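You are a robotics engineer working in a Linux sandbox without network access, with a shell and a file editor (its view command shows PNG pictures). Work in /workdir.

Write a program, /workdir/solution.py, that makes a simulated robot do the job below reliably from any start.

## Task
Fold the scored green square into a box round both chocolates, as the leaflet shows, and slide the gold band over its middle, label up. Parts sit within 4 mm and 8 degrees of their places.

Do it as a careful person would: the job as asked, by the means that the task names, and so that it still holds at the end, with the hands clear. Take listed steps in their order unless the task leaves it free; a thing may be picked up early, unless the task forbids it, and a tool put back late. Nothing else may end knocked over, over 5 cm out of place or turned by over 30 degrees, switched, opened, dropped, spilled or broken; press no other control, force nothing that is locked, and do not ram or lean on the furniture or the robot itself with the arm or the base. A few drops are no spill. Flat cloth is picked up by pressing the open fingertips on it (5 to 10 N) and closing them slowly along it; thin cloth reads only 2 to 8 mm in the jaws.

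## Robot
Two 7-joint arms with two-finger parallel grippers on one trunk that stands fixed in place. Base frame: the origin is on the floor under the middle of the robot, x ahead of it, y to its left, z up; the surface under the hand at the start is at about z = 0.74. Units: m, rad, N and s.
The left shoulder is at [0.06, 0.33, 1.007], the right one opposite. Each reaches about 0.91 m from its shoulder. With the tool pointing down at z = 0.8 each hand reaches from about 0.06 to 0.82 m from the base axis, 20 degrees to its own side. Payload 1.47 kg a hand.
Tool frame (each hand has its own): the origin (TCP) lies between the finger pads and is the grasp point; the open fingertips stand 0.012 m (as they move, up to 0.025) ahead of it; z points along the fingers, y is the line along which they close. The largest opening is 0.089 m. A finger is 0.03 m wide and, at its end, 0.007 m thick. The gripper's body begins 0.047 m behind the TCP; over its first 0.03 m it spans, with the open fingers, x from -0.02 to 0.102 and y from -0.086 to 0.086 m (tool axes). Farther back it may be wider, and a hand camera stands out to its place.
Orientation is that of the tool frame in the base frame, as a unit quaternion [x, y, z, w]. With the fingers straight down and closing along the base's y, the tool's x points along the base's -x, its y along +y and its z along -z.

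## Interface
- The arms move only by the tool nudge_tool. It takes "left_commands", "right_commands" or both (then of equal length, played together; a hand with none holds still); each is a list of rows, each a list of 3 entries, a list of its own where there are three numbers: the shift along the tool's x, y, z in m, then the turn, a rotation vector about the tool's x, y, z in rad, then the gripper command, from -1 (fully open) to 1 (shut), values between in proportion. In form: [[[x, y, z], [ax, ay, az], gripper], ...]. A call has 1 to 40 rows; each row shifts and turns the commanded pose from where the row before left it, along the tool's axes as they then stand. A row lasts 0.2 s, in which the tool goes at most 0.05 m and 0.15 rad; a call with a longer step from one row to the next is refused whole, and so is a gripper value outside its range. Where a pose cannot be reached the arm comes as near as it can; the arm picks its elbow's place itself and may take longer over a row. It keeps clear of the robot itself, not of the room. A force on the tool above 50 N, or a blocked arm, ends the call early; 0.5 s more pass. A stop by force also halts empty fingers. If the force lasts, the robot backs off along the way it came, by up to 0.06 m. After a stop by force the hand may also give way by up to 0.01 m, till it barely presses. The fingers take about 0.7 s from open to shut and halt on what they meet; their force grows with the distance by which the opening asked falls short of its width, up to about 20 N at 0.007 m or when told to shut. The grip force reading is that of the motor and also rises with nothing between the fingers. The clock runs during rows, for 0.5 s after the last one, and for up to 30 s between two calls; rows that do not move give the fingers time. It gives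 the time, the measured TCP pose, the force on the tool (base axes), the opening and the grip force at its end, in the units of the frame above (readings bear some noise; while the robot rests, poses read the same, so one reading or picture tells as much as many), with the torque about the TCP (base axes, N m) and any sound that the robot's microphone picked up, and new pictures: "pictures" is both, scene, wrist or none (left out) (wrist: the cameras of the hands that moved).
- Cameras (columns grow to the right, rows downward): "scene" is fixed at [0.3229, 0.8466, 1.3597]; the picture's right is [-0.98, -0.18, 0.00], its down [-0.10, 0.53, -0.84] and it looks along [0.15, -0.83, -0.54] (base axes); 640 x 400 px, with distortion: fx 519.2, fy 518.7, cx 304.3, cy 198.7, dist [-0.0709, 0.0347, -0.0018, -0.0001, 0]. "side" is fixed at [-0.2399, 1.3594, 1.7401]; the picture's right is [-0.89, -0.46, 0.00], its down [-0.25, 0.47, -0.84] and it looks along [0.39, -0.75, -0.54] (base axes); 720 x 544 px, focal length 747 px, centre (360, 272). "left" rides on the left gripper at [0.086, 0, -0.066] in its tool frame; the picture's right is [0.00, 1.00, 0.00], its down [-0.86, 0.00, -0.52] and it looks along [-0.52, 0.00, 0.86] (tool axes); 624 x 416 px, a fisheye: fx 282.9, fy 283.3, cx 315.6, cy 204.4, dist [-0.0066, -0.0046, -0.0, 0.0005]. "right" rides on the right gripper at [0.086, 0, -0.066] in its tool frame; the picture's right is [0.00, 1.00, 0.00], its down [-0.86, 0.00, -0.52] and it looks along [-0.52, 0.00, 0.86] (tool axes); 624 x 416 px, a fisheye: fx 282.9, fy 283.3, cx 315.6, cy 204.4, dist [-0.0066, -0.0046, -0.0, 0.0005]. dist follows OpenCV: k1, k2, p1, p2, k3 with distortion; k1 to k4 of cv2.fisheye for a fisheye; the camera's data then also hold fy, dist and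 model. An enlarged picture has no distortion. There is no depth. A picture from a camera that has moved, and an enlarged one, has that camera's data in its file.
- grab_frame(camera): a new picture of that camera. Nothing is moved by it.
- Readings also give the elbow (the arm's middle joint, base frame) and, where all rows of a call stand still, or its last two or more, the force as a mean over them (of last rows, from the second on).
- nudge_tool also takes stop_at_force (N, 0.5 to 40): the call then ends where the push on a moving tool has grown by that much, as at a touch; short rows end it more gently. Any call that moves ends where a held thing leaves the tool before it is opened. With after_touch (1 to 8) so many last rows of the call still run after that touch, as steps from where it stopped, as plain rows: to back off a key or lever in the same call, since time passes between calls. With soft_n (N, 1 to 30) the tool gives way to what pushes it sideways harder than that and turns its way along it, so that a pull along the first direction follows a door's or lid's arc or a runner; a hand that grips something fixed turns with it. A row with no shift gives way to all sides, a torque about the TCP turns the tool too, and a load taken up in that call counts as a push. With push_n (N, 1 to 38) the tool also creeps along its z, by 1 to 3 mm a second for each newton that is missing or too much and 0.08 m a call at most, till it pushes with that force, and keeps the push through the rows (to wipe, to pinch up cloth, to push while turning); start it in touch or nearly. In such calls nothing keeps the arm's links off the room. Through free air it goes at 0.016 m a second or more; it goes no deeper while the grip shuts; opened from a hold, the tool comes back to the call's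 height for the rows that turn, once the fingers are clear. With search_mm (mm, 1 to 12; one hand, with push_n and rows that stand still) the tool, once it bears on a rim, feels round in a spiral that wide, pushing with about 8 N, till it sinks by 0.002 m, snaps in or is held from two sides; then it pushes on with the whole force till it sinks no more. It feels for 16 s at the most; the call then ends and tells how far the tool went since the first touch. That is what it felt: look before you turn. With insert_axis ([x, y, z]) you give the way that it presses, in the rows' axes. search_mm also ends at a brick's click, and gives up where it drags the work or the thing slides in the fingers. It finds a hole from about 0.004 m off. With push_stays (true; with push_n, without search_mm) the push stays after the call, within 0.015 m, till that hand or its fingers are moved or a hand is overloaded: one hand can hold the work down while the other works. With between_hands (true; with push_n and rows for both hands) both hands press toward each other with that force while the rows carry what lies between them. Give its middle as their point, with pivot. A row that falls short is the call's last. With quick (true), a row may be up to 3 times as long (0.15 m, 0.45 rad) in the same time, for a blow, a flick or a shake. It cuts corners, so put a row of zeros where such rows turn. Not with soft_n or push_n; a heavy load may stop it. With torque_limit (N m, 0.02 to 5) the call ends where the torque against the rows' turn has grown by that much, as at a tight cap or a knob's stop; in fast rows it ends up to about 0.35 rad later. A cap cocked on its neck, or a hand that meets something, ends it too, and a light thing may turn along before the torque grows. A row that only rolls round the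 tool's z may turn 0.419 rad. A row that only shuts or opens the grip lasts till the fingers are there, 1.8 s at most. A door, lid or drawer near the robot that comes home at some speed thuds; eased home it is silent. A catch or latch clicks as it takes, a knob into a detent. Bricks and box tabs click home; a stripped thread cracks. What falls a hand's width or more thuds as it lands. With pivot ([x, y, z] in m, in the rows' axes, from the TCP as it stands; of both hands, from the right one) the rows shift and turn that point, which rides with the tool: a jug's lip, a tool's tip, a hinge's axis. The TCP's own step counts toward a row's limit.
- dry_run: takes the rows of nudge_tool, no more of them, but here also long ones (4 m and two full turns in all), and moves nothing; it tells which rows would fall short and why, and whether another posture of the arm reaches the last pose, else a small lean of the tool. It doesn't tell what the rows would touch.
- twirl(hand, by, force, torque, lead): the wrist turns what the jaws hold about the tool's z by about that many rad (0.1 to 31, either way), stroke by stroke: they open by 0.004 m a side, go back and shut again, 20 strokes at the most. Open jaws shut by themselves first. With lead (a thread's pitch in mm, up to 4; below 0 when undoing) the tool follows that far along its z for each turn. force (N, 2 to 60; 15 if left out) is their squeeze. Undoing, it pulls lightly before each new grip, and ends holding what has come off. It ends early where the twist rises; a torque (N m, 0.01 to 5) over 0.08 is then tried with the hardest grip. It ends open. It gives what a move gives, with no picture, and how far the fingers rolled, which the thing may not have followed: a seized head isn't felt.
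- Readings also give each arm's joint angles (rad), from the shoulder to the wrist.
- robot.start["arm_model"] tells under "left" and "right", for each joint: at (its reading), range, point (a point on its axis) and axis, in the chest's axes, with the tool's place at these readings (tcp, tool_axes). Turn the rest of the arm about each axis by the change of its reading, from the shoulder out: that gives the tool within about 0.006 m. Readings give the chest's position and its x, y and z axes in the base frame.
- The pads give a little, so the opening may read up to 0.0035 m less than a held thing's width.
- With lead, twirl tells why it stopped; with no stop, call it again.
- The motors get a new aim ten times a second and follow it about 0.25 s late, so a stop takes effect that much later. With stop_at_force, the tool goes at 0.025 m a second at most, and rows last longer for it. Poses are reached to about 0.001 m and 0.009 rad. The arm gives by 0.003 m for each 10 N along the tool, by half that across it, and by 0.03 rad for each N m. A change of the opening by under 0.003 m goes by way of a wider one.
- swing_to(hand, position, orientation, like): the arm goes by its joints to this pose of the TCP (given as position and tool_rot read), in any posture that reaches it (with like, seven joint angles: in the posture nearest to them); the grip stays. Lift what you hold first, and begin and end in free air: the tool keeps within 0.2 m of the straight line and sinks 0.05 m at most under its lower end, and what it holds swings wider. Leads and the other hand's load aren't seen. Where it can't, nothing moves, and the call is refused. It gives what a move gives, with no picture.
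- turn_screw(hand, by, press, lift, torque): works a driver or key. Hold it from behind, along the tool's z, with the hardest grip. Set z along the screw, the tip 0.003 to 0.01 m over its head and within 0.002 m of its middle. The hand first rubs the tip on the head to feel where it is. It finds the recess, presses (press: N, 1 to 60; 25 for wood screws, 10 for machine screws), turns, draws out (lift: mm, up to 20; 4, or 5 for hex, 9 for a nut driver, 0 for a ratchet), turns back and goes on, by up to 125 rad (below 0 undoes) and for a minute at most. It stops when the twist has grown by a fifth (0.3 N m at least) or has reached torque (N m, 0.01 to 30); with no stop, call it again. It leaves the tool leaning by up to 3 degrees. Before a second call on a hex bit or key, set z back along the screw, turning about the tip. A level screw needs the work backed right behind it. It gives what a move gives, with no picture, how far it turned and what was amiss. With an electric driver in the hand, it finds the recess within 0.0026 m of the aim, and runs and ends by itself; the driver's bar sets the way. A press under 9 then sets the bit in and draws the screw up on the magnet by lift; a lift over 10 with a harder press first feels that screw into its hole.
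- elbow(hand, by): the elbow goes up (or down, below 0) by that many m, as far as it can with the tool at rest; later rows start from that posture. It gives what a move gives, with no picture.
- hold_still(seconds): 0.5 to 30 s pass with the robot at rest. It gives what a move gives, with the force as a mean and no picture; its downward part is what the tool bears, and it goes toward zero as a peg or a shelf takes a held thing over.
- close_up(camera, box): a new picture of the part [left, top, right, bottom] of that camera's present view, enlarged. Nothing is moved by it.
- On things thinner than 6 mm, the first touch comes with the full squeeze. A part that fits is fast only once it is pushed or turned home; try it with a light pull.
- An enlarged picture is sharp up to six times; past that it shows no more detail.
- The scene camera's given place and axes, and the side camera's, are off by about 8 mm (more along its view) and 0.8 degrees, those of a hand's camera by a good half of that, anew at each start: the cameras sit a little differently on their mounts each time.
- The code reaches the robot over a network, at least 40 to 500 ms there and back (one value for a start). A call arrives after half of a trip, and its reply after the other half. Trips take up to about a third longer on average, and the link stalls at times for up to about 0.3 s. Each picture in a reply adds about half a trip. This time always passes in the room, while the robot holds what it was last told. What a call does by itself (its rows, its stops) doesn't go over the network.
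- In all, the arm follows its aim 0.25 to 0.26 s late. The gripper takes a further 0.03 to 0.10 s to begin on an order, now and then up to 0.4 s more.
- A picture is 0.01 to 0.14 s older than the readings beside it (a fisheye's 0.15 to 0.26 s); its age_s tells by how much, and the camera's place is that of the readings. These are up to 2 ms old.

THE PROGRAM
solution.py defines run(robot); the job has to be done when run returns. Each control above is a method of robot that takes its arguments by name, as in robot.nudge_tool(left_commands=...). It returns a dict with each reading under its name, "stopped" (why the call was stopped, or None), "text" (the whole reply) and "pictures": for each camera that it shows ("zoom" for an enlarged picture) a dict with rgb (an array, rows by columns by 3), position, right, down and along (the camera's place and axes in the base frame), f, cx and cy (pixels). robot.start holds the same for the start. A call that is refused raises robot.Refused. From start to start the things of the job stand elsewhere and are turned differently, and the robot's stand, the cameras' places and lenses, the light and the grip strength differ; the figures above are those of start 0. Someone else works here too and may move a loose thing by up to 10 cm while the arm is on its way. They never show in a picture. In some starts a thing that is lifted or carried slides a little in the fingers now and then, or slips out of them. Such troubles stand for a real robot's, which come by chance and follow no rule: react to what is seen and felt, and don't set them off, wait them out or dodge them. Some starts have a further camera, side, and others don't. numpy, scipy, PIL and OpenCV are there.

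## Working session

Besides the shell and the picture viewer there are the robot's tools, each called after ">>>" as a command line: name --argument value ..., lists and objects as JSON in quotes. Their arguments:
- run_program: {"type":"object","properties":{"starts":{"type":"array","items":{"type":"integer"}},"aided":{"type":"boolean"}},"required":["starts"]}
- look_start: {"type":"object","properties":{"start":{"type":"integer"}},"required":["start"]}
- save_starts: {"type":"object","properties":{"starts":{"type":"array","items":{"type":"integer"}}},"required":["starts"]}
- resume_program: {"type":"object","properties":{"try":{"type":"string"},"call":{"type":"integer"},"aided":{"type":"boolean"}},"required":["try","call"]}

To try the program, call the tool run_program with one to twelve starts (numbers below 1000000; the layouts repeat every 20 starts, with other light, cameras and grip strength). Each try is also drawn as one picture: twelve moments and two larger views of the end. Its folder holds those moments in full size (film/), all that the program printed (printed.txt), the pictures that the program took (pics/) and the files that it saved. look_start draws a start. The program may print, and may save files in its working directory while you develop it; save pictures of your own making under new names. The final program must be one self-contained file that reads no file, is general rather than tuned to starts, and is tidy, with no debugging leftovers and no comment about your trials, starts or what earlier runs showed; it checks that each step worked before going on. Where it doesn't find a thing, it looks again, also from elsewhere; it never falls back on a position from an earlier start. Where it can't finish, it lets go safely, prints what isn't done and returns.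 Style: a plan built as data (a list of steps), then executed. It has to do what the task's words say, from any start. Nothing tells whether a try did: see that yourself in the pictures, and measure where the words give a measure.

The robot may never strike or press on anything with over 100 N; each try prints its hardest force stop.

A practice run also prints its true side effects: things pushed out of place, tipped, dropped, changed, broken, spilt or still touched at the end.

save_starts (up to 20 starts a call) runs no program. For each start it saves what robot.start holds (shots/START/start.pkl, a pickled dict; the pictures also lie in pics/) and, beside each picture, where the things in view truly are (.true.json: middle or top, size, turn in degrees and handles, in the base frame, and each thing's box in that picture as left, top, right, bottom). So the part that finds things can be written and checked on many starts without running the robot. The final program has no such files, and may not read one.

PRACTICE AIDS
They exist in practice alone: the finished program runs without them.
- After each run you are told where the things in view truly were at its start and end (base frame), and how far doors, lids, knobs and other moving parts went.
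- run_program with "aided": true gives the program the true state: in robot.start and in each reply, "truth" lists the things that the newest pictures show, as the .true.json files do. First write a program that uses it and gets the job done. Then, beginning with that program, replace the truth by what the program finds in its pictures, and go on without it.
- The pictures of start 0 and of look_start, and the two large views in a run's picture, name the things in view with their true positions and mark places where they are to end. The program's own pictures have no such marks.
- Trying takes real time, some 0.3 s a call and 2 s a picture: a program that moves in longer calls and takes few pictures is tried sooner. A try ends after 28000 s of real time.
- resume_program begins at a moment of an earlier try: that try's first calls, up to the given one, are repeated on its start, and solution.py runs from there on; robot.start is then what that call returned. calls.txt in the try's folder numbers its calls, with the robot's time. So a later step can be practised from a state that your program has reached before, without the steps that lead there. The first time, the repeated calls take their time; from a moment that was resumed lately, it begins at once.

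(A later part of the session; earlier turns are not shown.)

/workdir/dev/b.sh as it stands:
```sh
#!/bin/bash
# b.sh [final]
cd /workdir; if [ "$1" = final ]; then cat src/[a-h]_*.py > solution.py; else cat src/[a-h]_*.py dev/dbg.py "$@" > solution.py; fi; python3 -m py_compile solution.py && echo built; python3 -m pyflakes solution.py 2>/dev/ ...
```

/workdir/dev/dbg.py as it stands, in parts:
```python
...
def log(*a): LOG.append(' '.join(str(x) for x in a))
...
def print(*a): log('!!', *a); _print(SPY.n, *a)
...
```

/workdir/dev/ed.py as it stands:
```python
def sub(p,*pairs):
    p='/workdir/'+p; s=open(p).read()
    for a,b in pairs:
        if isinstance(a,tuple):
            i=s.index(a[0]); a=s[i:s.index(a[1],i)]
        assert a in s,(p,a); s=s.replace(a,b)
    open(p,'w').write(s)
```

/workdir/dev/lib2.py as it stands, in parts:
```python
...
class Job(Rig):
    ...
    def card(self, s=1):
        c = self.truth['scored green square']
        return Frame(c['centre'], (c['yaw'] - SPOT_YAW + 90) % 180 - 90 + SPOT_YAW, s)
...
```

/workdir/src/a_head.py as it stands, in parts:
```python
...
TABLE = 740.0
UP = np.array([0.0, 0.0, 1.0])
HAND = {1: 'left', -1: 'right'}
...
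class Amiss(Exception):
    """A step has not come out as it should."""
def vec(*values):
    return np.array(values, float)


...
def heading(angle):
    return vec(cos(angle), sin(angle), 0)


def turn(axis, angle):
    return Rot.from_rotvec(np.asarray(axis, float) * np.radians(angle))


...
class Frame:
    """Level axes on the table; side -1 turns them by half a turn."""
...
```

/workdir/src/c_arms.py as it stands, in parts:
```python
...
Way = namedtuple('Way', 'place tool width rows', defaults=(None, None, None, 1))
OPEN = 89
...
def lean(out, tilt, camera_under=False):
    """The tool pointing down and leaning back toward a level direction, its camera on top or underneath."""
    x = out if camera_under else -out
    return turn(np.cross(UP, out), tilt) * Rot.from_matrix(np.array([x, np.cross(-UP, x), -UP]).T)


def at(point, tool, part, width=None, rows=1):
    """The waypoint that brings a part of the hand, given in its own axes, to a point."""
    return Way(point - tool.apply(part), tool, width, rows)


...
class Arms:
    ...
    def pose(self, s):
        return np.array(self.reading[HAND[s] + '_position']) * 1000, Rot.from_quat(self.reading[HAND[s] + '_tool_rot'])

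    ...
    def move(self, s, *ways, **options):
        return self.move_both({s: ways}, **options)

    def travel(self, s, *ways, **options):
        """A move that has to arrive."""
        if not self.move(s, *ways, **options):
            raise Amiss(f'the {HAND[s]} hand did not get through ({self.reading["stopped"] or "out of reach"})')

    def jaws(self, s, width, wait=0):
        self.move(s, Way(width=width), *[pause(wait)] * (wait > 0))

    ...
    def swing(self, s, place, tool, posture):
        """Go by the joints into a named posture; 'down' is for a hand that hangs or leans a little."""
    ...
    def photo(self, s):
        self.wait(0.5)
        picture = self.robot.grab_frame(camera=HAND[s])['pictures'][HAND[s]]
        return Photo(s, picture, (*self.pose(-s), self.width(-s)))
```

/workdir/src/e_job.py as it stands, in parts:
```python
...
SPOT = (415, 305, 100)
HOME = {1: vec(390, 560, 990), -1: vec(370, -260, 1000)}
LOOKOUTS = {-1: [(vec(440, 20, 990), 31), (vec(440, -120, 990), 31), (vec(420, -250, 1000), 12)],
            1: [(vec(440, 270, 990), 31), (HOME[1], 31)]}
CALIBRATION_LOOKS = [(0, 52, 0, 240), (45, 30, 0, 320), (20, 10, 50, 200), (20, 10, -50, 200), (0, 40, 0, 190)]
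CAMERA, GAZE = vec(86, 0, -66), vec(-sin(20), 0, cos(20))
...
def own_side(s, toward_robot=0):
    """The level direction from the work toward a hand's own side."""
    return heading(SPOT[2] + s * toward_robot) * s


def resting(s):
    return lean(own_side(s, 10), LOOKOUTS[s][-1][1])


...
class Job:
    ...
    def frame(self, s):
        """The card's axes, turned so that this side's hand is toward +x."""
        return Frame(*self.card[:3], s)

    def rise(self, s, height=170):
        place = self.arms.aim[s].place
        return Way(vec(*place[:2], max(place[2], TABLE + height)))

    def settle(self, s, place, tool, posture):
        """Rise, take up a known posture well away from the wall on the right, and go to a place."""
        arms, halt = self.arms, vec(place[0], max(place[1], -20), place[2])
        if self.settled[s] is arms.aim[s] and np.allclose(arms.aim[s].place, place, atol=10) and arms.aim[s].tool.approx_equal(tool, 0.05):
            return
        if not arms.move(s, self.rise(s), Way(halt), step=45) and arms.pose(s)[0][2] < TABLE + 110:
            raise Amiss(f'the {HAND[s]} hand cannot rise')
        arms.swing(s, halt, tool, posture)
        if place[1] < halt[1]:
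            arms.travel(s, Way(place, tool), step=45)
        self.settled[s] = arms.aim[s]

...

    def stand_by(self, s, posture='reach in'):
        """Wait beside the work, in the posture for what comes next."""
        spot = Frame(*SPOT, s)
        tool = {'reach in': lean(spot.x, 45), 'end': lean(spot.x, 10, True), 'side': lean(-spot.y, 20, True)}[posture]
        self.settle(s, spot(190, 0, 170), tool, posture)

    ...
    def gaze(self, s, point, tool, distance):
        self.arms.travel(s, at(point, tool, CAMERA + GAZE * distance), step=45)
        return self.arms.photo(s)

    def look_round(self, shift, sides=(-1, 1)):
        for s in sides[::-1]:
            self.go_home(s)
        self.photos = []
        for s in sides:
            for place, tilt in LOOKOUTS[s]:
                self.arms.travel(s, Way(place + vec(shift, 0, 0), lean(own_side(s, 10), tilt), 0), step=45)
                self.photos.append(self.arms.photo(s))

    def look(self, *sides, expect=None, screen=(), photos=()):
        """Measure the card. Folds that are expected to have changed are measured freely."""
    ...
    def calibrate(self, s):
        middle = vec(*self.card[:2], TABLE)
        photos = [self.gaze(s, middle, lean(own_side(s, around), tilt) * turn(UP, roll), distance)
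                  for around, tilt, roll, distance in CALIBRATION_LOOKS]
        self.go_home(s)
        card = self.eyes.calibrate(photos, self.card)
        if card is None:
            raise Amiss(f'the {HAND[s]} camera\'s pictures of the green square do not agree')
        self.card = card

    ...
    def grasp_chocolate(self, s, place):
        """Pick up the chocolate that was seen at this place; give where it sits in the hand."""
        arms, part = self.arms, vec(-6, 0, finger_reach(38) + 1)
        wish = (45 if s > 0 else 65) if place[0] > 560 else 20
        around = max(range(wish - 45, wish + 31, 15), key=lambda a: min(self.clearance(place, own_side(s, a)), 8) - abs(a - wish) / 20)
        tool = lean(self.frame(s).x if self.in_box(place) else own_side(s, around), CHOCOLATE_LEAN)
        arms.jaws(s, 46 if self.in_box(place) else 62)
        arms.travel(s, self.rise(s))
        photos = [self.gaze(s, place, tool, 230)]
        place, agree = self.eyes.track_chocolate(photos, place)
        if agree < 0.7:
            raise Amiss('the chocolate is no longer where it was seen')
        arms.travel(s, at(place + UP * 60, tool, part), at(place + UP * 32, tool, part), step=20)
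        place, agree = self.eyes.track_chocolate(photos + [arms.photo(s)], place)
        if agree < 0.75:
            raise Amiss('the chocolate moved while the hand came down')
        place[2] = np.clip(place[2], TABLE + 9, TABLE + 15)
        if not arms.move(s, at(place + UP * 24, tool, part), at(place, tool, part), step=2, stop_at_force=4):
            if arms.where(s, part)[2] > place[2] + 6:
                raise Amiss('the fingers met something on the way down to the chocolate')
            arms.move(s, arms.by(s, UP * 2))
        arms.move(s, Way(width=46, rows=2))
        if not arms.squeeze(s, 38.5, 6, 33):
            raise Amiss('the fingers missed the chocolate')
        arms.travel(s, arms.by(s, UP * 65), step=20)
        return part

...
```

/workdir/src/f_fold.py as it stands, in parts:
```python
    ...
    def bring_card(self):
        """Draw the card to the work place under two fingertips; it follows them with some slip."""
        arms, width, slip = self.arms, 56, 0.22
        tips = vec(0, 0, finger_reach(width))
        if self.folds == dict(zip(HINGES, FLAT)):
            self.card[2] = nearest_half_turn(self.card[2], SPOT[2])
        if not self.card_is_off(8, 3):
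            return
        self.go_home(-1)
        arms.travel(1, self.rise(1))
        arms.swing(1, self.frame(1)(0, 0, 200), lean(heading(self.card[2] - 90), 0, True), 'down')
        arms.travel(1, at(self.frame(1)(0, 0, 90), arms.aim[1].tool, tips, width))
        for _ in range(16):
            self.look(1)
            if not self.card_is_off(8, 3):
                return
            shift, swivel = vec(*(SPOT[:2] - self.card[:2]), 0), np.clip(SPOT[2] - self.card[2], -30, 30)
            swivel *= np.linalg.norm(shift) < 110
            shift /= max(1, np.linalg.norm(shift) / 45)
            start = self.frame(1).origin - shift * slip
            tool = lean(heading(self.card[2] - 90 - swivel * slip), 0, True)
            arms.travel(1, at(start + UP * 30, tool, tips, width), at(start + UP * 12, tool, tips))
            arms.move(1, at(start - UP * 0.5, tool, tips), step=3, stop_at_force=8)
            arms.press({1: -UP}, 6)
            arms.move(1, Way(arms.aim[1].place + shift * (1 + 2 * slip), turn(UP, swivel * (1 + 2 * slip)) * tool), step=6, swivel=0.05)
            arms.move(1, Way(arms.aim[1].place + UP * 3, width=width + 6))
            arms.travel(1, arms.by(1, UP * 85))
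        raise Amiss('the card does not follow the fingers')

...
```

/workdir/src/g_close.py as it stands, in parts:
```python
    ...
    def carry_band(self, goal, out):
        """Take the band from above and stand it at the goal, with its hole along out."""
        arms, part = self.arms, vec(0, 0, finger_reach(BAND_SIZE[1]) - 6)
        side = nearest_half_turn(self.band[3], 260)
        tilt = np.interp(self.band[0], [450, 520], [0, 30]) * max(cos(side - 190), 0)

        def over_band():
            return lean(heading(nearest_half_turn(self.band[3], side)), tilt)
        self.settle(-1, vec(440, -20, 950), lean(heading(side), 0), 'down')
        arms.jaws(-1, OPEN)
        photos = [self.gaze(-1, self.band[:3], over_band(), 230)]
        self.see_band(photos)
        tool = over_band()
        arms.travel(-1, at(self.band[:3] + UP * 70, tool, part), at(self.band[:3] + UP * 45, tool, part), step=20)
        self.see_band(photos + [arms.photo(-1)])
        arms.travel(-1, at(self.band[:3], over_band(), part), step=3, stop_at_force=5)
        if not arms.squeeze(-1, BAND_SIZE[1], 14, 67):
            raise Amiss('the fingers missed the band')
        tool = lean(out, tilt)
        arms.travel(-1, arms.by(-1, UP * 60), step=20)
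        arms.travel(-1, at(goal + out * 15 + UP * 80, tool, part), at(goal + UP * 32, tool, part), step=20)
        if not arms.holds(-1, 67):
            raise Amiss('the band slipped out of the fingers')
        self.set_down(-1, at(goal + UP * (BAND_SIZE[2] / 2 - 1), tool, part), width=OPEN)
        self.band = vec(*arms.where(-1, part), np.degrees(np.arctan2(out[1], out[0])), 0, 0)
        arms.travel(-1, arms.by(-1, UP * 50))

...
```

```bash
cd /workdir; python3 - <<'E'
exec(open('dev/ed.py').read())
sub('src/e_job.py',
(("LOOKOUTS = {","CALIBRATION"),'''LOOKOUTS = {-1: [(vec(420, -250, 1000), 12), (vec(440, -120, 990), 31), (vec(440, 20, 990), 31)],
            1: [(HOME[1], 31), (vec(440, 270, 990), 31)]}
'''),
("LOOKOUTS[s][-1][1]","LOOKOUTS[s][0][1]"),
(("    def settle(","    def stand_by"),'''    def settle(self, s, place, tool, posture='down'):
        """Rise, leave the work, and go by the joints to a pose."""
        arms, ways = self.arms, [self.rise(s)]
        if self.settled[s] is arms.aim[s] and np.allclose(arms.aim[s].place, place, atol=10) and arms.aim[s].tool.approx_equal(tool, 0.05):
            return
        if np.linalg.norm(ways[0].place[:2] - SPOT[:2]) < 150:
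            ways.append(Way(Frame(*SPOT, s)(190, 0, ways[0].place[2] - TABLE)))
        if not arms.move(s, *ways, step=45) and arms.pose(s)[0][2] < TABLE + 110:
            raise Amiss(f'the {HAND[s]} hand cannot rise')
        try:
            arms.swing(s, place, tool, posture)
        except arms.robot.Refused:
            arms.move(s, Way((place + HOME[s]) / 2), step=45)
            arms.swing(s, place, tool, posture)
        self.settled[s] = arms.aim[s]

    def go_home(self, s):
        self.settle(s, HOME[s], resting(s))

'''),
("    def look_round(",'''    def go_and_gaze(self, s, point, tool, distance, posture='down'):
        place = at(point, tool, CAMERA + GAZE * distance).place
        self.settle(s, vec(*place[:2], max(place[2], TABLE + 170)), tool, posture)
        return self.gaze(s, point, tool, distance)

    def look_round('''),
("self.photos.append(self.arms.photo(s))\n","self.photos.append(self.arms.photo(s))\n            self.go_home(s)\n"),
(("        photos = [self.gaze(s, middle, lean(own","        self.go_home(s)\n        card = self.eyes.calibrate"),
'''        first, *rest = [(s, middle, lean(own_side(s, around), tilt) * turn(UP, roll), distance)
                        for around, tilt, roll, distance in CALIBRATION_LOOKS]
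        self.arms.jaws(s, 0)
        photos = [self.go_and_gaze(*first, 'reach in')] + [self.gaze(*look) for look in rest]
'''),
("        arms.travel(s, self.rise(s))\n        photos = [self.gaze(s, place, tool, 230)]","        photos = [self.go_and_gaze(s, place, tool, 230)]"))
sub('src/g_close.py',
("        self.settle(-1, vec(440, -20, 950), lean(heading(side), 0), 'down')\n        arms.jaws(-1, OPEN)\n        photos = [self.gaze(-1, self.band[:3], over_band(), 230)]",
 "        arms.jaws(-1, OPEN)\n        photos = [self.go_and_gaze(-1, self.band[:3], over_band(), 230)]"))
sub('src/f_fold.py',("        arms.travel(1, self.rise(1))\n        arms.swing(1, self.frame(1)(0, 0, 200), lean(heading(self.card[2] - 90), 0, True), 'down')","        self.settle(1, self.frame(1)(0, 0, 200), lean(heading(self.card[2] - 90), 0, True))"))
E
dev/b.sh; cat > dev/sum.py <<'E'
import sys,re,glob
for d in sorted(glob.glob(f'/workdir/runs/{sys.argv[1]}_*')):
    print('---',d.split('/')[-1]); L=open(d+'/log.txt').read().split('\n')
    for l in L:
        if re.search(r'!!|SHORT|hook error|Error|band on box|stop \d',l) and 'set_down' not in l: print(l[:170])
    print('\n'.join(l[:150] for l in L if 'finish' in l or 'true ' in l)[-260:])
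    R=[]
    for l in open(d+'/elbows.txt'):
        m=re.search(r' r (\[.*?\]) e(\[.*?\]) q(\[.*?\])',l); R.append((eval(m[2])[1],l.split()[0],l.split()[1],m[1],m[2],m[3]))
    print('elbow',*min(R[3:])[1:])
E
```

```text
built
```

>>> run_program --starts '[8,14,7,19]' --aided true

```text
start 8: the program ran to its end; ended at 414 s after 239 calls; force stops 0; side effects: none; picture: runs/034_start8/film.png
truly, at the start (base frame, m): scored green square middle [0.493, 0.22, 0.741], turned -122.0 degrees; gold paper band middle [0.605, 0.116, 0.761], turned -39.0 degrees; round chocolate middle [0.445, 0.052, 0.755], turned 18.0 degrees; round chocolate middle [0.596, 0.371, 0.749], turned 99.0 degrees; scored green square left point middle [0.536, 0.289, 0.749], turned to 16.0 degrees (shut 90.0, open 0.0); scored green square left front tab middle [0.489, 0.288, 0.746], turned to 22.0 degrees (shut 90.0, open 0.0); scored green square left wall middle [0.523, 0.269, 0.743], turned to 8.9 degrees (shut 90.0, open 0.0); swap trimmings board middle [0.488, 0.026, 0.743], turned -105.0 degrees; scored green square front point middle [0.431, 0.259, 0.751], turned to 16.0 degrees (shut 86.0, open 0.0); scored green square left back tab middle [0.555, 0.247, 0.746], turned to 22.0 degrees (shut 90.0, open 0.0); scored green square front wall middle [0.454, 0.244, 0.743], turned to 9.0 degrees (shut 90.0, open 0.0); scored green square right point middle [0.45, 0.151, 0.749], turned to 16.0 degrees (shut 90.0, open 0.0); scored green square right back tab middle [0.496, 0.153, 0.746], turned to 22.0 degrees (shut 90.0, open 0.0); scored green square back wall middle [0.532, 0.196, 0.743], turned to 9.0 degrees (shut 90.0, open 0.0); scored green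 square right front tab middle [0.431, 0.193, 0.746], turned to 22.0 degrees (shut 90.0, open 0.0); scored green square back point middle [0.555, 0.182, 0.751], turned to 16.0 degrees (shut 90.0, open 0.0)
truly, at the end (base frame, m): scored green square middle [0.414, 0.309, 0.741], turned -79.0 degrees; gold paper band middle [0.605, 0.116, 0.761], turned -39.0 degrees; round chocolate middle [0.445, 0.052, 0.755], turned 18.0 degrees; round chocolate middle [0.596, 0.371, 0.749], turned 99.0 degrees; scored green square front point middle [0.371, 0.301, 0.781], turned to -1.6 degrees (shut 86.0, open 0.0); scored green square front wall middle [0.379, 0.303, 0.754], turned to 73.8 degrees (shut 90.0, open 0.0); scored green square left front tab middle [0.374, 0.351, 0.754], turned to 81.5 degrees (shut 90.0, open 0.0); scored green square right front tab middle [0.392, 0.256, 0.754], turned to 81.8 degrees (shut 90.0, open 0.0); scored green square left point middle [0.401, 0.38, 0.767], turned to 18.0 degrees (shut 90.0, open 0.0); scored green square right point middle [0.428, 0.239, 0.767], turned to 18.0 degrees (shut 90.0, open 0.0); scored green square left wall middle [0.404, 0.364, 0.749], turned to 39.1 degrees (shut 90.0, open 0.0); scored green square right wall middle [0.425, 0.255, 0.749], turned to 39.0 degrees (shut 90.0, open 0.0); scored green square back point middle [0.457, 0.317, 0.782], turned to 11.9 degrees (shut 90.0, open 0.0); scored green square back wall middle [0.45, 0.316, 0.754], turned to 70.3 degrees (shut 90.0, open 0.0); scored green square left back tab middle [0.437, 0.363, 0.754], turned to 79.9 degrees (shut 90.0, open 0.0); scored green square right back tab middle [0.455, 0.268, 0.754], turned to 78.5 degrees (shut 90.0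, open 0.0)
truly, parts that move: scored green square left point turns from 90 (shut) to 0 (open) degrees: 16 at the start, 16 to 19.7 on the way, 18 at the end; scored green square left front tab turns from 90 (shut) to 0 (open) degrees: 22 at the start, 22 to 145.9 on the way, 81.5 at the end; scored green square left wall turns from 90 (shut) to 0 (open) degrees: 8.9 at the start, 4.5 to 95.4 on the way, 39.1 at the end; scored green square front point turns from 86 (shut) to 0 (open) degrees: 16 at the start, -10.2 to 20.6 on the way, -1.6 at the end; scored green square left back tab turns from 90 (shut) to 0 (open) degrees: 22 at the start, 22 to 138.7 on the way, 79.9 at the end; scored green square front wall turns from 90 (shut) to 0 (open) degrees: 9 at the start, 3.6 to 135.3 on the way, 73.8 at the end; scored green square right point turns from 90 (shut) to 0 (open) degrees: 16 at the start, 16 to 20 on the way, 18 at the end; scored green square right back tab turns from 90 (shut) to 0 (open) degrees: 22 at the start, 22 to 138.6 on the way, 78.5 at the end
225 raise the near long wall: the right hand did not get through (out of reach)
231 raise the near long wall: it found no way there; nothing moved
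235 raise the near long wall: it found no way there; nothing moved
239 raise the near long wall: it found no way there; nothing moved
239 Not done: raise the near long wall; lay in the first chocolate; lay in the second chocolate; fold in the left short point; fold in the right short point; fold over the long points; slide the band on; let go of the box; square the ends and check the box

start 14: the program ran to its end; ended at 476 s after 272 calls; force stops 0; side effects: none; picture: runs/034_start14/film.png
truly, at the start (base frame, m): scored green square middle [0.368, 0.345, 0.741], turned 88.0 degrees; gold paper band middle [0.52, 0.029, 0.761], turned -110.0 degrees; round chocolate middle [0.407, 0.2, 0.749], turned -81.0 degrees; round chocolate middle [0.475, 0.206, 0.749], turned -50.0 degrees; scored green square back point middle [0.295, 0.347, 0.751], turned to 16.0 degrees (shut 90.0, open 0.0); scored green square right back tab middle [0.331, 0.401, 0.746], turned to 22.0 degrees (shut 90.0, open 0.0); scored green square right point middle [0.371, 0.426, 0.749], turned to 16.0 degrees (shut 90.0, open 0.0); scored green square back wall middle [0.322, 0.346, 0.743], turned to 9.0 degrees (shut 90.0, open 0.0); scored green square right wall middle [0.37, 0.402, 0.743], turned to 8.9 degrees (shut 90.0, open 0.0); scored green square right front tab middle [0.408, 0.399, 0.746], turned to 22.0 degrees (shut 90.0, open 0.0); scored green square left back tab middle [0.328, 0.291, 0.746], turned to 22.0 degrees (shut 90.0, open 0.0); scored green square front wall middle [0.414, 0.343, 0.743], turned to 9.0 degrees (shut 90.0, open 0.0); swap trimmings board middle [0.387, -0.002, 0.743], turned -102.0 degrees; scored green square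 left wall middle [0.366, 0.287, 0.743], turned to 8.9 degrees (shut 90.0, open 0.0); scored green square front point middle [0.441, 0.342, 0.751], turned to 16.0 degrees (shut 86.0, open 0.0); scored green square left point middle [0.365, 0.264, 0.749], turned to 16.0 degrees (shut 90.0, open 0.0)
truly, at the end (base frame, m): scored green square middle [0.416, 0.308, 0.741], turned 102.0 degrees; gold paper band middle [0.52, 0.029, 0.761], turned -110.0 degrees; round chocolate middle [0.451, -0.06, 0.755], turned -81.0 degrees; round chocolate middle [0.41, 0.018, 0.755], turned -35.0 degrees; scored green square back point middle [0.373, 0.298, 0.782], turned to 0.4 degrees (shut 90.0, open 0.0); scored green square back wall middle [0.381, 0.3, 0.754], turned to 73.7 degrees (shut 90.0, open 0.0); scored green square right back tab middle [0.374, 0.348, 0.754], turned to 80.9 degrees (shut 90.0, open 0.0); scored green square left back tab middle [0.395, 0.254, 0.754], turned to 82.0 degrees (shut 90.0, open 0.0); scored green square right point middle [0.4, 0.377, 0.767], turned to 18.0 degrees (shut 90.0, open 0.0); scored green square left point middle [0.431, 0.238, 0.767], turned to 18.0 degrees (shut 90.0, open 0.0); scored green square front point middle [0.458, 0.317, 0.782], turned to 8.2 degrees (shut 86.0, open 0.0); scored green square right wall middle [0.404, 0.362, 0.749], turned to 39.6 degrees (shut 90.0, open 0.0); scored green square left wall middle [0.428, 0.254, 0.749], turned to 38.9 degrees (shut 90.0, open 0.0); scored green square front wall middle [0.451, 0.316, 0.754], turned to 72.1 degrees (shut 90.0, open 0.0); scored green square right front tab middle [0.436, 0.362, 0.754], turned to 80.9 degrees (shut 90.0, open 0.0); scored green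 square left front tab middle [0.457, 0.268, 0.754], turned to 79.9 degrees (shut 90.0, open 0.0)
truly, parts that move: scored green square back point turns from 90 (shut) to 0 (open) degrees: 16 at the start, -6.9 to 21.2 on the way, 0.4 at the end; scored green square right back tab turns from 90 (shut) to 0 (open) degrees: 22 at the start, 22 to 145.1 on the way, 80.9 at the end; scored green square right point turns from 90 (shut) to 0 (open) degrees: 16 at the start, 16 to 19.6 on the way, 18 at the end; scored green square back wall turns from 90 (shut) to 0 (open) degrees: 9 at the start, 2.8 to 134.6 on the way, 73.7 at the end; scored green square right wall turns from 90 (shut) to 0 (open) degrees: 8.9 at the start, 3.3 to 95.7 on the way, 39.6 at the end; scored green square right front tab turns from 90 (shut) to 0 (open) degrees: 22 at the start, 22 to 142.3 on the way, 80.9 at the end; scored green square left back tab turns from 90 (shut) to 0 (open) degrees: 22 at the start, 22 to 144.8 on the way, 82 at the end; scored green square front wall turns from 90 (shut) to 0 (open) degrees: 9 at the start, 3.2 to 131.8 on the way, 72.1 at the end
258 raise the near long wall: the right hand did not get through (out of reach)
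264 raise the near long wall: it found no way there; nothing moved
268 raise the near long wall: it found no way there; nothing moved
272 raise the near long wall: it found no way there; nothing moved
272 Not done: raise the near long wall; lay in the first chocolate; lay in the second chocolate; fold in the left short point; fold in the right short point; fold over the long points; slide the band on; let go of the box; square the ends and check the box

start 7: the program ran to its end; ended at 503 s after 291 calls; force stops 0; side effects: none; picture: runs/034_start7/film.png
truly, at the start (base frame, m): scored green square middle [0.474, 0.137, 0.741], turned -160.0 degrees; gold paper band middle [0.367, 0.048, 0.764], turned 23.0 degrees; round chocolate middle [0.594, -0.102, 0.749], turned 154.0 degrees; round chocolate middle [0.482, -0.188, 0.749], turned -28.0 degrees; scored green square front point middle [0.45, 0.205, 0.751], turned to 16.0 degrees (shut 86.0, open 0.0); scored green square right front tab middle [0.409, 0.154, 0.746], turned to 22.0 degrees (shut 90.0, open 0.0); scored green square front wall middle [0.459, 0.18, 0.743], turned to 9.0 degrees (shut 90.0, open 0.0); swap trimmings board middle [0.449, -0.032, 0.743], turned -91.0 degrees; scored green square right point middle [0.398, 0.109, 0.749], turned to 16.0 degrees (shut 90.0, open 0.0); scored green square right wall middle [0.42, 0.117, 0.743], turned to 8.9 degrees (shut 90.0, open 0.0); scored green square left front tab middle [0.513, 0.192, 0.746], turned to 22.0 degrees (shut 90.0, open 0.0); scored green square right back tab middle [0.435, 0.082, 0.746], turned to 22.0 degrees (shut 90.0, open 0.0); scored green square left wall middle [0.529, 0.156, 0.743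], turned to 8.9 degrees (shut 90.0, open 0.0); scored green square left point middle [0.551, 0.164, 0.749], turned to 16.0 degrees (shut 90.0, open 0.0); scored green square back wall middle [0.49, 0.094, 0.743], turned to 9.0 degrees (shut 90.0, open 0.0); scored green square back point middle [0.499, 0.068, 0.751], turned to 16.0 degrees (shut 90.0, open 0.0)
truly, at the end (base frame, m): scored green square middle [0.417, 0.308, 0.741], turned -78.0 degrees; gold paper band middle [0.367, 0.048, 0.764], turned 23.0 degrees; round chocolate middle [0.594, -0.102, 0.749], turned 154.0 degrees; round chocolate middle [0.482, -0.188, 0.749], turned -28.0 degrees; scored green square front point middle [0.373, 0.298, 0.781], turned to -1.5 degrees (shut 86.0, open 0.0); scored green square front wall middle [0.382, 0.3, 0.754], turned to 73.5 degrees (shut 90.0, open 0.0); scored green square left front tab middle [0.376, 0.348, 0.754], turned to 80.6 degrees (shut 90.0, open 0.0); scored green square right front tab middle [0.396, 0.254, 0.754], turned to 81.2 degrees (shut 90.0, open 0.0); scored green square left point middle [0.402, 0.377, 0.767], turned to 18.0 degrees (shut 90.0, open 0.0); scored green square right point middle [0.431, 0.238, 0.767], turned to 18.0 degrees (shut 90.0, open 0.0); scored green square left wall middle [0.405, 0.362, 0.749], turned to 39.2 degrees (shut 90.0, open 0.0); scored green square right wall middle [0.428, 0.254, 0.749], turned to 39.8 degrees (shut 90.0, open 0.0); scored green square back point middle [0.46, 0.317, 0.782], turned to -1.3 degrees (shut 90.0, open 0.0); scored green square back wall middle [0.452, 0.315, 0.754], turned to 73.9 degrees (shut 90.0, open 0.0); scored green square left back tab middle [0.437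, 0.361, 0.754], turned to 83.1 degrees (shut 90.0, open 0.0); scored green square right back tab middle [0.458, 0.267, 0.754], turned to 82.0 degrees (shut 90.0, open 0.0)
truly, parts that move: scored green square front point turns from 86 (shut) to 0 (open) degrees: 16 at the start, -8.5 to 22.2 on the way, -1.5 at the end; scored green square right front tab turns from 90 (shut) to 0 (open) degrees: 22 at the start, 22 to 144.4 on the way, 81.2 at the end; scored green square front wall turns from 90 (shut) to 0 (open) degrees: 9 at the start, 0 to 134.2 on the way, 73.5 at the end; scored green square right point turns from 90 (shut) to 0 (open) degrees: 16 at the start, 16 to 19.9 on the way, 18 at the end; scored green square right wall turns from 90 (shut) to 0 (open) degrees: 8.9 at the start, 3.8 to 96.6 on the way, 39.8 at the end; scored green square left front tab turns from 90 (shut) to 0 (open) degrees: 22 at the start, 22 to 144.1 on the way, 80.6 at the end; scored green square right back tab turns from 90 (shut) to 0 (open) degrees: 22 at the start, 22 to 147 on the way, 82 at the end; scored green square left wall turns from 90 (shut) to 0 (open) degrees: 8.9 at the start, 4.2 to 95.6 on the way, 39.2 at the end
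277 raise the near long wall: the right hand did not get through (out of reach)
283 raise the near long wall: it found no way there; nothing moved
287 raise the near long wall: it found no way there; nothing moved
291 raise the near long wall: it found no way there; nothing moved
291 Not done: raise the near long wall; lay in the first chocolate; lay in the second chocolate; fold in the left short point; fold in the right short point; fold over the long points; slide the band on; let go of the box; square the ends and check the box

start 19: the program ran to its end; ended at 860 s after 461 calls; force stops 0; side effects: none; picture: runs/034_start19/film.png
truly, at the start (base frame, m): scored green square middle [0.411, 0.171, 0.741], turned 172.0 degrees; gold paper band middle [0.558, 0.17, 0.758], turned -38.0 degrees; round chocolate middle [0.366, -0.128, 0.752], turned 109.0 degrees; round chocolate middle [0.53, -0.181, 0.749], turned -172.0 degrees; swap trimmings board middle [0.471, -0.061, 0.743], turned -85.0 degrees; scored green square front point middle [0.422, 0.243, 0.751], turned to 16.0 degrees (shut 86.0, open 0.0); scored green square front wall middle [0.418, 0.216, 0.743], turned to 9.0 degrees (shut 90.0, open 0.0); scored green square left front tab middle [0.471, 0.201, 0.746], turned to 22.0 degrees (shut 90.0, open 0.0); scored green square right front tab middle [0.362, 0.217, 0.746], turned to 22.0 degrees (shut 90.0, open 0.0); scored green square left point middle [0.491, 0.159, 0.749], turned to 16.0 degrees (shut 90.0, open 0.0); scored green square right point middle [0.331, 0.182, 0.749], turned to 16.0 degrees (shut 90.0, open 0.0); scored green square left wall middle [0.468, 0.162, 0.743], turned to 8.9 degrees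 (shut 90.0, open 0.0); scored green square right wall middle [0.354, 0.179, 0.743], turned to 8.9 degrees (shut 90.0, open 0.0); scored green square back point middle [0.4, 0.098, 0.751], turned to 16.0 degrees (shut 90.0, open 0.0); scored green square left back tab middle [0.46, 0.124, 0.746], turned to 22.0 degrees (shut 90.0, open 0.0); scored green square back wall middle [0.404, 0.125, 0.743], turned to 9.0 degrees (shut 90.0, open 0.0)
truly, at the end (base frame, m): scored green square middle [0.414, 0.306, 0.741], turned -76.0 degrees; gold paper band middle [0.558, 0.17, 0.758], turned -38.0 degrees; round chocolate middle [0.366, -0.128, 0.752], turned 109.0 degrees; round chocolate middle [0.53, -0.181, 0.749], turned -172.0 degrees; scored green square front point middle [0.371, 0.295, 0.782], turned to -1.0 degrees (shut 86.0, open 0.0); scored green square front wall middle [0.379, 0.297, 0.754], turned to 73.8 degrees (shut 90.0, open 0.0); scored green square left front tab middle [0.371, 0.345, 0.754], turned to 80.4 degrees (shut 90.0, open 0.0); scored green square right front tab middle [0.395, 0.252, 0.754], turned to 81.4 degrees (shut 90.0, open 0.0); scored green square left point middle [0.397, 0.375, 0.767], turned to 18.0 degrees (shut 90.0, open 0.0); scored green square right point middle [0.431, 0.237, 0.767], turned to 18.0 degrees (shut 90.0, open 0.0); scored green square back point middle [0.457, 0.317, 0.781], turned to 3.1 degrees (shut 90.0, open 0.0); scored green square left wall middle [0.401, 0.36, 0.749], turned to 39.0 degrees (shut 90.0, open 0.0); scored green square right wall middle [0.427, 0.253, 0.749], turned to 39.8 degrees (shut 90.0, open 0.0); scored green square back wall middle [0.449, 0.315, 0.754], turned to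 72.0 degrees (shut 90.0, open 0.0); scored green square left back tab middle [0.433, 0.36, 0.754], turned to 81.1 degrees (shut 90.0, open 0.0); scored green square right back tab middle [0.456, 0.267, 0.754], turned to 80.7 degrees (shut 90.0, open 0.0)
truly, parts that move: scored green square front point turns from 86 (shut) to 0 (open) degrees: 16 at the start, -8.3 to 21.3 on the way, -1 at the end; scored green square front wall turns from 90 (shut) to 0 (open) degrees: 9 at the start, 0.7 to 134.4 on the way, 73.8 at the end; scored green square left front tab turns from 90 (shut) to 0 (open) degrees: 22 at the start, 22 to 144.2 on the way, 80.4 at the end; scored green square right front tab turns from 90 (shut) to 0 (open) degrees: 22 at the start, 22 to 144.7 on the way, 81.4 at the end; scored green square left point turns from 90 (shut) to 0 (open) degrees: 16 at the start, 16 to 19.6 on the way, 18 at the end; scored green square right point turns from 90 (shut) to 0 (open) degrees: 16 at the start, 16 to 19.8 on the way, 18 at the end; scored green square left wall turns from 90 (shut) to 0 (open) degrees: 8.9 at the start, 3.7 to 94.4 on the way, 39 at the end; scored green square right wall turns from 90 (shut) to 0 (open) degrees: 8.9 at the start, 3.5 to 95.9 on the way, 39.8 at the end
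218 fold the left tabs: the tab does not stay up
447 raise the near long wall: the right hand did not get through (out of reach)
453 raise the near long wall: it found no way there; nothing moved
457 raise the near long wall: it found no way there; nothing moved
461 raise the near long wall: it found no way there; nothing moved
461 Not done: raise the near long wall; lay in the first chocolate; lay in the second chocolate; fold in the left short point; fold in the right short point; fold over the long points; slide the band on; let go of the box; square the ends and check the box
```

```bash
cd /workdir; grep 'SHORT' runs/034_start8/log.txt | cut -c1-220; tail -32 runs/034_start8/elbows.txt | head -26| cut -c1-215 | awk 'NR%3==1 || NR>14'; sed -n '33,120p' src/f_fold.py
```

```text
    SHORT 225 wall_stroke<fold_till<raise_side_wall<attempt<at [(array([313.7, 291.1, 831.5]), [1.239, 0.705, 0.052, 1.51, -0.592, 0.808, -1.658])] 
    SHORT 227 let_go<start_afresh<attempt<attempt<run<run<<mod [(array([299.9, 288.7, 868.4]), [1.248, 0.632, 0.075, 1.522, -0.576, 0.874, -1.672])] 
192 swing<settle<stand_by<pin<rais l [398,428,846] e[85,343,1303] q[-0.5,-0.1,0.0,2.5,0.5,0.9,0.9] r [448,118,910] e[162,-245,1273] q[0.7,0.3,-0.1,2.0,1.1,0.8,-1.9]
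197 pin<raise_side_wall<attempt<at l [382,492,910] e[99,345,1301] q[-0.4,-0.0,0.0,2.2,-0.1,1.3,-0.2] r [402,289,777] e[203,-124,1167] q[0.9,0.8,0.1,1.6,1.2,0.4,-1.8]
200 press<pin<raise_side_wall<atte l [382,492,910] e[99,345,1301] q[-0.4,-0.0,0.0,2.2,-0.1,1.3,-0.2] r [401,289,769] e[207,-123,1163] q[0.9,0.8,0.1,1.6,1.2,0.4,-1.8]
205 wall_stroke<fold_till<raise_si l [453,346,771] e[219,356,1254] q[-0.2,0.4,0.2,2.1,-0.0,1.1,0.1] r [401,290,769] e[207,-123,1163] q[0.9,0.8,0.1,1.6,1.2,0.4,-1.8]
210 settle<stand_by<raise_side_wal l [381,494,909] e[121,356,1294] q[-0.4,0.0,0.0,2.1,-0.1,1.4,-0.2] r [407,251,855] e[186,-168,1223] q[0.9,0.6,0.1,1.7,1.1,0.5,-1.7]
214 settle<stand_by<pin<raise_side l [382,492,910] e[109,382,1296] q[-0.7,0.1,-0.2,2.2,0.6,1.4,-2.5] r [444,118,910] e[159,-240,1276] q[0.8,0.3,-0.1,2.0,1.1,0.7,-1.8]
215 swing<settle<stand_by<pin<rais l [382,492,910] e[108,383,1296] q[-0.7,0.1,-0.2,2.2,0.6,1.4,-2.5] r [448,118,910] e[147,-227,1270] q[0.8,0.3,0.1,1.9,-0.4,0.7,-2.1]
216 pin<raise_side_wall<attempt<at l [429,330,777] e[169,373,1279] q[-0.4,0.2,0.1,2.5,1.0,0.9,-2.6] r [448,118,910] e[147,-227,1270] q[0.8,0.3,0.1,1.9,-0.4,0.7,-2.1]
217 pin<raise_side_wall<attempt<at l [429,329,769] e[172,373,1278] q[-0.4,0.2,0.0,2.5,1.0,0.9,-2.6] r [448,118,910] e[147,-227,1270] q[0.8,0.3,0.1,1.9,-0.4,0.7,-2.1]
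218 press<pin<raise_side_wall<atte l [428,328,769] e[174,372,1279] q[-0.4,0.2,0.0,2.5,1.0,0.9,-2.6] r [448,118,910] e[147,-227,1270] q[0.8,0.3,0.1,1.9,-0.4,0.7,-2.1]
219 press<pin<raise_side_wall<atte l [428,328,769] e[171,371,1278] q[-0.4,0.2,0.0,2.5,1.0,0.9,-2.6] r [448,118,910] e[147,-227,1270] q[0.8,0.3,0.1,1.9,-0.4,0.7,-2.1]
222 wall_stroke<fold_till<raise_si l [428,328,769] e[173,369,1283] q[-0.4,0.2,0.0,2.5,1.0,0.9,-2.6] r [288,287,770] e[160,-99,1167] q[1.1,0.8,0.2,1.5,-0.4,0.8,-1.8]
223 wall_stroke<fold_till<raise_si l [428,328,769] e[173,369,1283] q[-0.4,0.2,0.0,2.5,1.0,0.9,-2.6] r [306,289,778] e[133,-101,1180] q[1.3,0.8,0.0,1.5,-0.6,0.7,-1.6]
224 wall_stroke<fold_till<raise_si l [428,328,769] e[176,370,1281] q[-0.4,0.2,0.0,2.5,1.0,0.9,-2.6] r [378,273,770] e[161,-102,1168] q[1.2,0.8,0.0,1.5,-0.6,0.7,-1.7]
225 wall_stroke<fold_till<raise_si l [428,328,769] e[176,370,1281] q[-0.4,0.2,0.0,2.5,1.0,0.9,-2.6] r [314,291,832] e[134,-114,1197] q[1.2,0.7,0.1,1.5,-0.6,0.8,-1.7]
226 let_go<start_afresh<attempt<at l [419,383,886] e[90,349,1302] q[-0.4,-0.0,-0.1,2.4,0.7,1.2,-2.4] r [314,291,831] e[134,-114,1197] q[1.2,0.7,0.1,1.5,-0.6,0.8,-1.7]
227 let_go<start_afresh<attempt<at l [419,382,885] e[94,354,1303] q[-0.4,-0.0,-0.1,2.4,0.7,1.2,-2.4] r [300,289,868] e[127,-124,1213] q[1.2,0.6,0.1,1.5,-0.6,0.9,-1.7]

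    def pin(self, s, x, y, tilt, worker_posture):
        """One hand pins the card's base down, while the other gets ready to fold."""
        arms = self.arms
        self.stand_by(s)
        self.look(s)
        if self.card_is_off(20, 10):
            self.bring_card()
            self.stand_by(-s, worker_posture)
            self.stand_by(s)
            self.look(s)
        self.stand_by(-s, worker_posture)
        card = self.frame(s)
        tool = lean(card.x, tilt)
        arms.travel(s, at(card(x + 30, y, 90), tool, FINGER_CORNER, 0), at(card(x, y, 40), tool, FINGER_CORNER),
                    at(card(x, y, 8), tool, FINGER_CORNER))
        arms.move(s, at(card(x, y, -0.3), tool, FINGER_CORNER), step=3)
        pressed = arms.press({s: -UP}, 5)
        self.look(s)
        if not pressed or np.linalg.norm(self.frame(s).local(arms.where(s, FINGER_CORNER)) - (x, y, 0)) > 6:
            raise Amiss('the finger does not pin the card where it should')

    def fold_till(self, s, stroke, hinge, least, expect):
        """Repeat a stroke till the pinning hand's camera shows that the fold has taken."""
        for _ in range(TRIES):
            stroke()
            self.look(-s, expect=expect)
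            if self.fold_of(*hinge) >= least:
                self.folds |= expect
                return
        raise Amiss(f'the {hinge[0]} does not stay up')

    def unpin(self, s):
        self.arms.travel(s, self.arms.by(s, UP * 25), self.arms.by(s, UP * 90 + self.frame(s).x * 40), step=15)

    def tab_stroke(self, s, k):
        """One open finger slides under the tab and lays it well over, since it springs back."""
        card, tilt = self.frame(s), 6 if k > 0 else 20
        tool = turn(np.cross(UP, card.y * k), tilt) * lean(card.x, 0, True)
        part = vec(0, OPEN / 2 * np.sign(tool.apply([0, 1, 0]) @ card.y * k), finger_reach(OPEN))
        low = 2 + 7 * sin(tilt)

        def tip(out, z, rows=1):
            return at(card(62, k * (30.4 + out), z), tool, part, OPEN, rows)
        self.arms.jaws(s, OPEN)
        self.arms.travel(s, tip(28, 50), tip(26, low))
        self.arms.move(s, tip(19.5 - tilt / 20, low), tip(17, 7.5), tip(14, 11.5), tip(9, 14), step=2)
        self.arms.move(s, *[tip(15 * cos(a), 2 + 15 * sin(a)) for a in range(70, 131, 15)], pause(12), step=3)
        self.arms.travel(s, tip(-8, 22), tip(0, 50), step=10)

    def wall_stroke(self, s, kind):
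        """The shut fingers lift a flap by its point, then push its wall well over."""
        card = self.frame(s)
        out, edge, reach, over = (card.x, 45, 53.5, 98) if kind == 'end' else (-card.y, 32, 65, 140)

        def tip(far, z, tilt):
            aside = np.clip(18 - far, 0, 30) * (kind == 'side')
            return at(card(aside, 0, z) + out * (edge + far), lean(out, tilt, True), FINGER_CORNER, 0)
        self.arms.travel(s, tip(reach + 25, 70, 12), tip(reach + 8, 8.5, 12))
        self.arms.move(s, tip(reach - 1, 8.5, 12), tip(reach - 5, 15, 20), tip(reach - 12, 23, 25), step=3)
        arc = [tip(0.5 + 21 * cos(a), 0.8 + 21 * sin(a), 25) for a in np.linspace(85, over, 5)]
        self.arms.move(s, tip(20, 22, 25), *arc, pause(12), step=4)
        self.arms.travel(s, tip(5, 23, 25), tip(35, 26, 25), tip(50, 90, 25), step=15)

    def fold_tabs(self, s):
        self.pin(-s, 24, 0, 53, 'end')
        for k in SIDES:
            hinge = ('tab', s, k * s)
            self.fold_till(s, lambda: self.tab_stroke(s, k), hinge, 55, {hinge: 70})
        self.unpin(-s)

    def raise_end_wall(self, s):
        self.pin(-s, *((4, 0, 45) if self.folds['end wall', -s] > 30 else (24, 0, 53)), 'end')
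        self.fold_till(s, lambda: self.wall_stroke(s, 'end'), ('end wall', s), 35, {('end wall', s): 50})
        self.unpin(-s)

    def raise_side_wall(self, s):
        self.pin(-s, 12, -16, 42, 'side')
        expect = {('side wall', -s): 72, ('side point', -s): 3}
        expect |= {('end wall', end): 39 for end in SIDES} | {('tab', end, -s): 81 for end in SIDES}
        self.fold_till(s, lambda: self.wall_stroke(s, 'side'), ('side wall', -s), 60, expect)
        self.unpin(-s)
        self.stand_by(s)
```

```bash
cd /workdir; sed -n '/bring the card/,/fold the right tabs/p' runs/034_start19/log.txt | cut -c1-150 | head -70
```

```text
== bring the card to the work place (call 63, 94 s)
   68 bring_card<attempt<att  22  23  21  23 |   8   8 |  16  17 |   8   7 |  17  17 @[410.7 171.1 171.4] F[[0,0,0],[1,0,0]]
      true                    22  22  22  22 |   9   9 |  16  16 |   9   9 |  16  16 d[-0.3  0.1 -0.6] choc []
   78 bring_card<attempt<att  21  21  22  23 |  10   8 |  16  18 |   8   8 |  17  16 @[415.6 228.8 171.7] F[[0,2,0],[0,0,-1]]
      true                    22  22  22  22 |  10  10 |  16  16 |   9  10 |  16  16 d[-0.4  0.8 -0.3] choc []
   86 bring_card<attempt<att  24  18  19   9 | -15  31 | -14  41 |  -2  32 |  -8  26 @[417.7 277.2 166.6] F[[1,-1,0],[-1,0,1]]
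      true                    22  22  22  22 |   9   9 |  16  16 |   9   9 |  16  16 d[-4.3 -4.8 28.6] choc []
   94 bring_card<attempt<att  17  16  26  25 |  13  14 |  13  17 |   4   7 |  13  17 @[425.7 308.7 199.7] F[[0,-1,0],[-1,0,0]]
      true                    22  22  22  22 |   7  10 |  16  16 |   5   9 |  16  16 d[-0.3 -0.3 88.7] choc []
  103 bring_card<attempt<att  19  19  20  26 |  14  13 |  16  16 |   6  17 |  12  10 @[419.7 307.1 186.2] F[[0,-1,0],[0,-1,0]]
      true                    22  22  22  22 |   8   9 |  16  16 |   5   6 |  16  16 d[ 0.7  1.1 89.2] choc []
  111 bring_card<attempt<att  18  18  21  26 |  14  11 |  16  14 |   6  16 |  11  12 @[416.7 308.5 172.3] F[[0,-1,0],[1,0,0]]
      true                    22  22  22  22 |   8   9 |  16  16 |   5   6 |  16  16 d[ 0.7  0.5 89.3] choc []
    stop 113 bring_card<attempt<attempt<run<run<<module><_run stopped in row 5 (left hand): the force on the tool changed by as much
  121 bring_card<attempt<att  17  18  19  27 |  14  11 |  15  13 |   5  17 |  12  10 @[418.3 308.7 160.5] F[[0,-1,0],[0,0,0]]
      true                    22  22  22  22 |   8   9 |  16  16 |   5   6 |  16  16 d[ 1.3  0.7 88.5] choc []
  130 bring_card<attempt<att  20  19  21  27 |  14  11 |  16  15 |   5  17 |  13  11 @[417.4 309.  146.2] F[[-1,0,0],[0,-1,0]]
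      true                    22  22  22  22 |   8   9 |  16  16 |   5   6 |  16  16 d[ 0.4  0.  89.2] choc []
  140 bring_card<attempt<att  18  18  20  26 |  13  10 |  16  14 |   5  15 |  14  12 @[414.2 307.  133.6] F[[-1,0,0],[0,0,0]]
      true                    22  22  22  22 |   9   9 |  16  16 |   5   6 |  16  16 d[ 1.2  0.  88.6] choc []
  148 bring_card<attempt<att  17  17  20  27 |  14   9 |  16  15 |   5  15 |  13  11 @[411.7 307.5 122.2] F[[1,0,1],[0,0,1]]
      true                    22  22  22  22 |   9   9 |  16  16 |   5   6 |  16  16 d[ 0.7 -0.5 89.2] choc []
    stop 150 bring_card<attempt<attempt<run<run<<module><_run stopped in row 5 (left hand): the force on the tool changed by as much
  157 bring_card<attempt<att  18  19  20  26 |  13  11 |  17  15 |   5  17 |  13   9 @[412.7 305.7 115.5] F[[-1,0,1],[0,0,0]]
      true                    22  22  22  22 |   9   9 |  16  16 |   5   6 |  16  16 d[ 0.7 -0.3 89.5] choc []
    stop 159 bring_card<attempt<attempt<run<run<<module><_run stopped in row 5 (left hand): the force on the tool changed by as much
  166 bring_card<attempt<att  20  20  19  24 |  13  14 |  16  15 |   6  16 |  13  10 @[414.6 305.2 107.2] F[[0,-1,0],[0,0,0]]
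      true                    22  22  22  22 |   9   9 |  16  16 |   5   6 |  16  16 d[ 0.6  0.2 89.2] choc []
    stop 168 bring_card<attempt<attempt<run<run<<module><_run stopped in row 5 (left hand): the force on the tool changed by as much
  175 bring_card<attempt<att  19  20  21  23 |  14  14 |  14  14 |   7  15 |  11  12 @[415.8 306.9 104.1] F[[0,-1,-1],[0,0,1]]
      true                    22  22  22  22 |   9   9 |  16  16 |   5   5 |  16  16 d[  0.8  -0.1 -89.9] choc []
    stop 177 bring_card<attempt<attempt<run<run<<module><_run stopped in row 5 (left hand): the force on the tool changed by as much
  184 bring_card<attempt<att  19  22  20  21 |  14  14 |  13  15 |   6  15 |  12  11 @[416.  304.   98.9] F[[-1,-1,-1],[0,0,0]]
      true                    22  22  22  22 |   9   9 |  16  16 |   5   6 |  16  16 d[ 1.   1.  89.9] choc []
== fold the left tabs (call 184, 314 s)
  188 pin<fold_tabs<attempt<  19  16  26  26 |   8   7 |  16  17 |   6   8 |  12  11 @[414.4 304.   99.2] F[[0,0,0],[-1,0,0]]
      true                    22  22  22  22 |   9   9 |  16  16 |   6   5 |  16  16 d[ -0.6   1.  -89.8] choc []
  197 pin<fold_tabs<attempt<  17  16  25  24 |  11  19 |  14  16 |   5   6 |  12  11 @[415.1 304.9  99.4] F[[0,0,-1],[-1,-1,5]]
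      true                    22  22  22  22 |   9   9 |  16  16 |   6   5 |  16  16 d[ -0.9   0.9 -89.6] choc []
  204 fold_till<fold_tabs<at   3  18  25  25 |  12  19 |  14  16 |   5   6 |  13  11 @[416.1 304.5  98.9] F[[0,1,1],[0,1,4]]
      true                    22  22  24  22 |   9  10 |  16  16 |   5   6 |  16  16 d[-0.9  0.5 89.9] choc []
  211 fold_till<fold_tabs<at  -2  16  25  25 |  12  19 |  14  16 |   5   6 |  11  12 @[415.9 304.6  98.7] F[[0,0,0],[0,-1,5]]
      true                    22  22  24  22 |   9  10 |  16  16 |   5   6 |  16  16 d[-1.1  0.6 89.7] choc []
  218 fold_till<fold_tabs<at  -1  17  22  23 |  12  18 |  14  16 |   4   6 |  14  13 @[415.9 304.7  98.5] F[[0,0,1],[2,0,4]]
      true                    22  22  24  22 |   9  10 |  16  16 |   5   6 |  16  16 d[-1.1  0.7 89.5] choc []
!! fold the left tabs: the tab does not stay up
    loose [array([ 365.3, -127.4,  750.8]), array([ 528.9, -180.4,  748.6])] [557.1 170.2 759.4 141.7   0.    1.7]
  247 pin<fold_tabs<attempt<  22  22  22  22 |   9   9 |  16  16 |   6   6 |  15  16 @[415.5 303.5 188.4] F[[0,0,1],[0,0,0]]
      true                    22  24  22  22 |  10   9 |  16  16 |   6   5 |  16  16 d[-0.5  0.5  0.4] choc []
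  254 bring_card<pin<fold_ta  22  24  22  23 |   8   7 |  17  18 |   5   4 |  17  15 @[415.9 303.2 188.2] F[[-1,-1,0],[0,0,0]]
      true                    22  24  22  22 |  10   9 |  16  16 |   6   5 |  16  16 d[-0.1  0.2  0.2] choc []
  263 bring_card<pin<fold_ta  22  23  21  22 |   8   8 |  17  18 |   5   5 |  17  15 @[417.8 303.3 176.5] F[[1,-1,1],[0,0,0]]
      true                    22  24  22  22 |   9   9 |  16  16 |   6   5 |  16  16 d[-0.2  0.3 -0.5] choc []
  272 bring_card<pin<fold_ta  22  23  21  22 |   8   8 |  17  17 |   6   6 |  16  15 @[415.1 304.3 160. ] F[[0,0,-1],[0,1,0]]
      true                    22  24  22  22 |   9   9 |  16  16 |   6   6 |  16  16 d[ 0.1  0.3 -0. ] choc []
  281 bring_card<pin<fold_ta  22  23  21  22 |   8   8 |  16  16 |   6   6 |  16  15 @[417.4 305.1 142.3] F[[0,0,0],[0,0,0]]
      true                    22  24  22  22 |   9   9 |  16  16 |   6   6 |  16  16 d[0.4 0.1 0.3] choc []
  289 bring_card<pin<fold_ta  22  23  21  22 |   8   8 |  17  16 |   6   5 |  16  15 @[418.8 306.1 122.9] F[[-1,0,0],[-1,1,0]]
      true                    22  24  22  22 |   9   9 |  16  16 |   6   6 |  16  16 d[-0.2  0.1 -0.1] choc []
  297 bring_card<pin<fold_ta  22  23  21  22 |   8   8 |  17  18 |   6   6 |  16  15 @[416.8 304.1 112.3] F[[0,0,0],[1,-1,0]]
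      true                    22  24  22  22 |   9   9 |  16  16 |   6   6 |  16  16 d[-0.2  0.1  0.3] choc []
  305 bring_card<pin<fold_ta  22  24  22  22 |   8   8 |  17  17 |   6   6 |  16  14 @[416.7 305.2 105.2] F[[0,0,0],[0,-1,0]]
      true                    22  24  22  22 |   9   9 |  16  16 |   6   6 |  16  16 d[-0.3  0.2  0.2] choc []
    stop 307 bring_card<pin<fold_tabs<attempt<attempt<run<run stopped in row 5 (left hand): the force on the tool changed by as much
  315 bring_card<pin<fold_ta  21  23  22  23 |   8   8 |  16  17 |   6   5 |  16  15 @[414.8 304.6 100.9] F[[0,0,-1],[1,-1,0]]
      true                    22  24  22  22 |   9   9 |  16  16 |   6   6 |  16  16 d[-0.2  0.6 -0.1] choc []
  321 pin<fold_tabs<attempt<  22  23  22  22 |  10  10 |  17  15 |   7   7 |  15  14 @[414.1 304.8 101.2] F[[0,0,0],[0,0,0]]
      true                    22  24  22  22 |   9   9 |  16  16 |   6   6 |  16  16 d[-0.9  0.8  0.2] choc []
  331 pin<fold_tabs<attempt<  22  22  22  22 |   9   7 |  16  16 |   6   6 |  16  16 @[415.  305.4 101.2] F[[0,0,-1],[-1,0,5]]
      true                    22  24  22  22 |   9   9 |  16  16 |   6   6 |  16  16 d[0.  0.4 0.2] choc []
```

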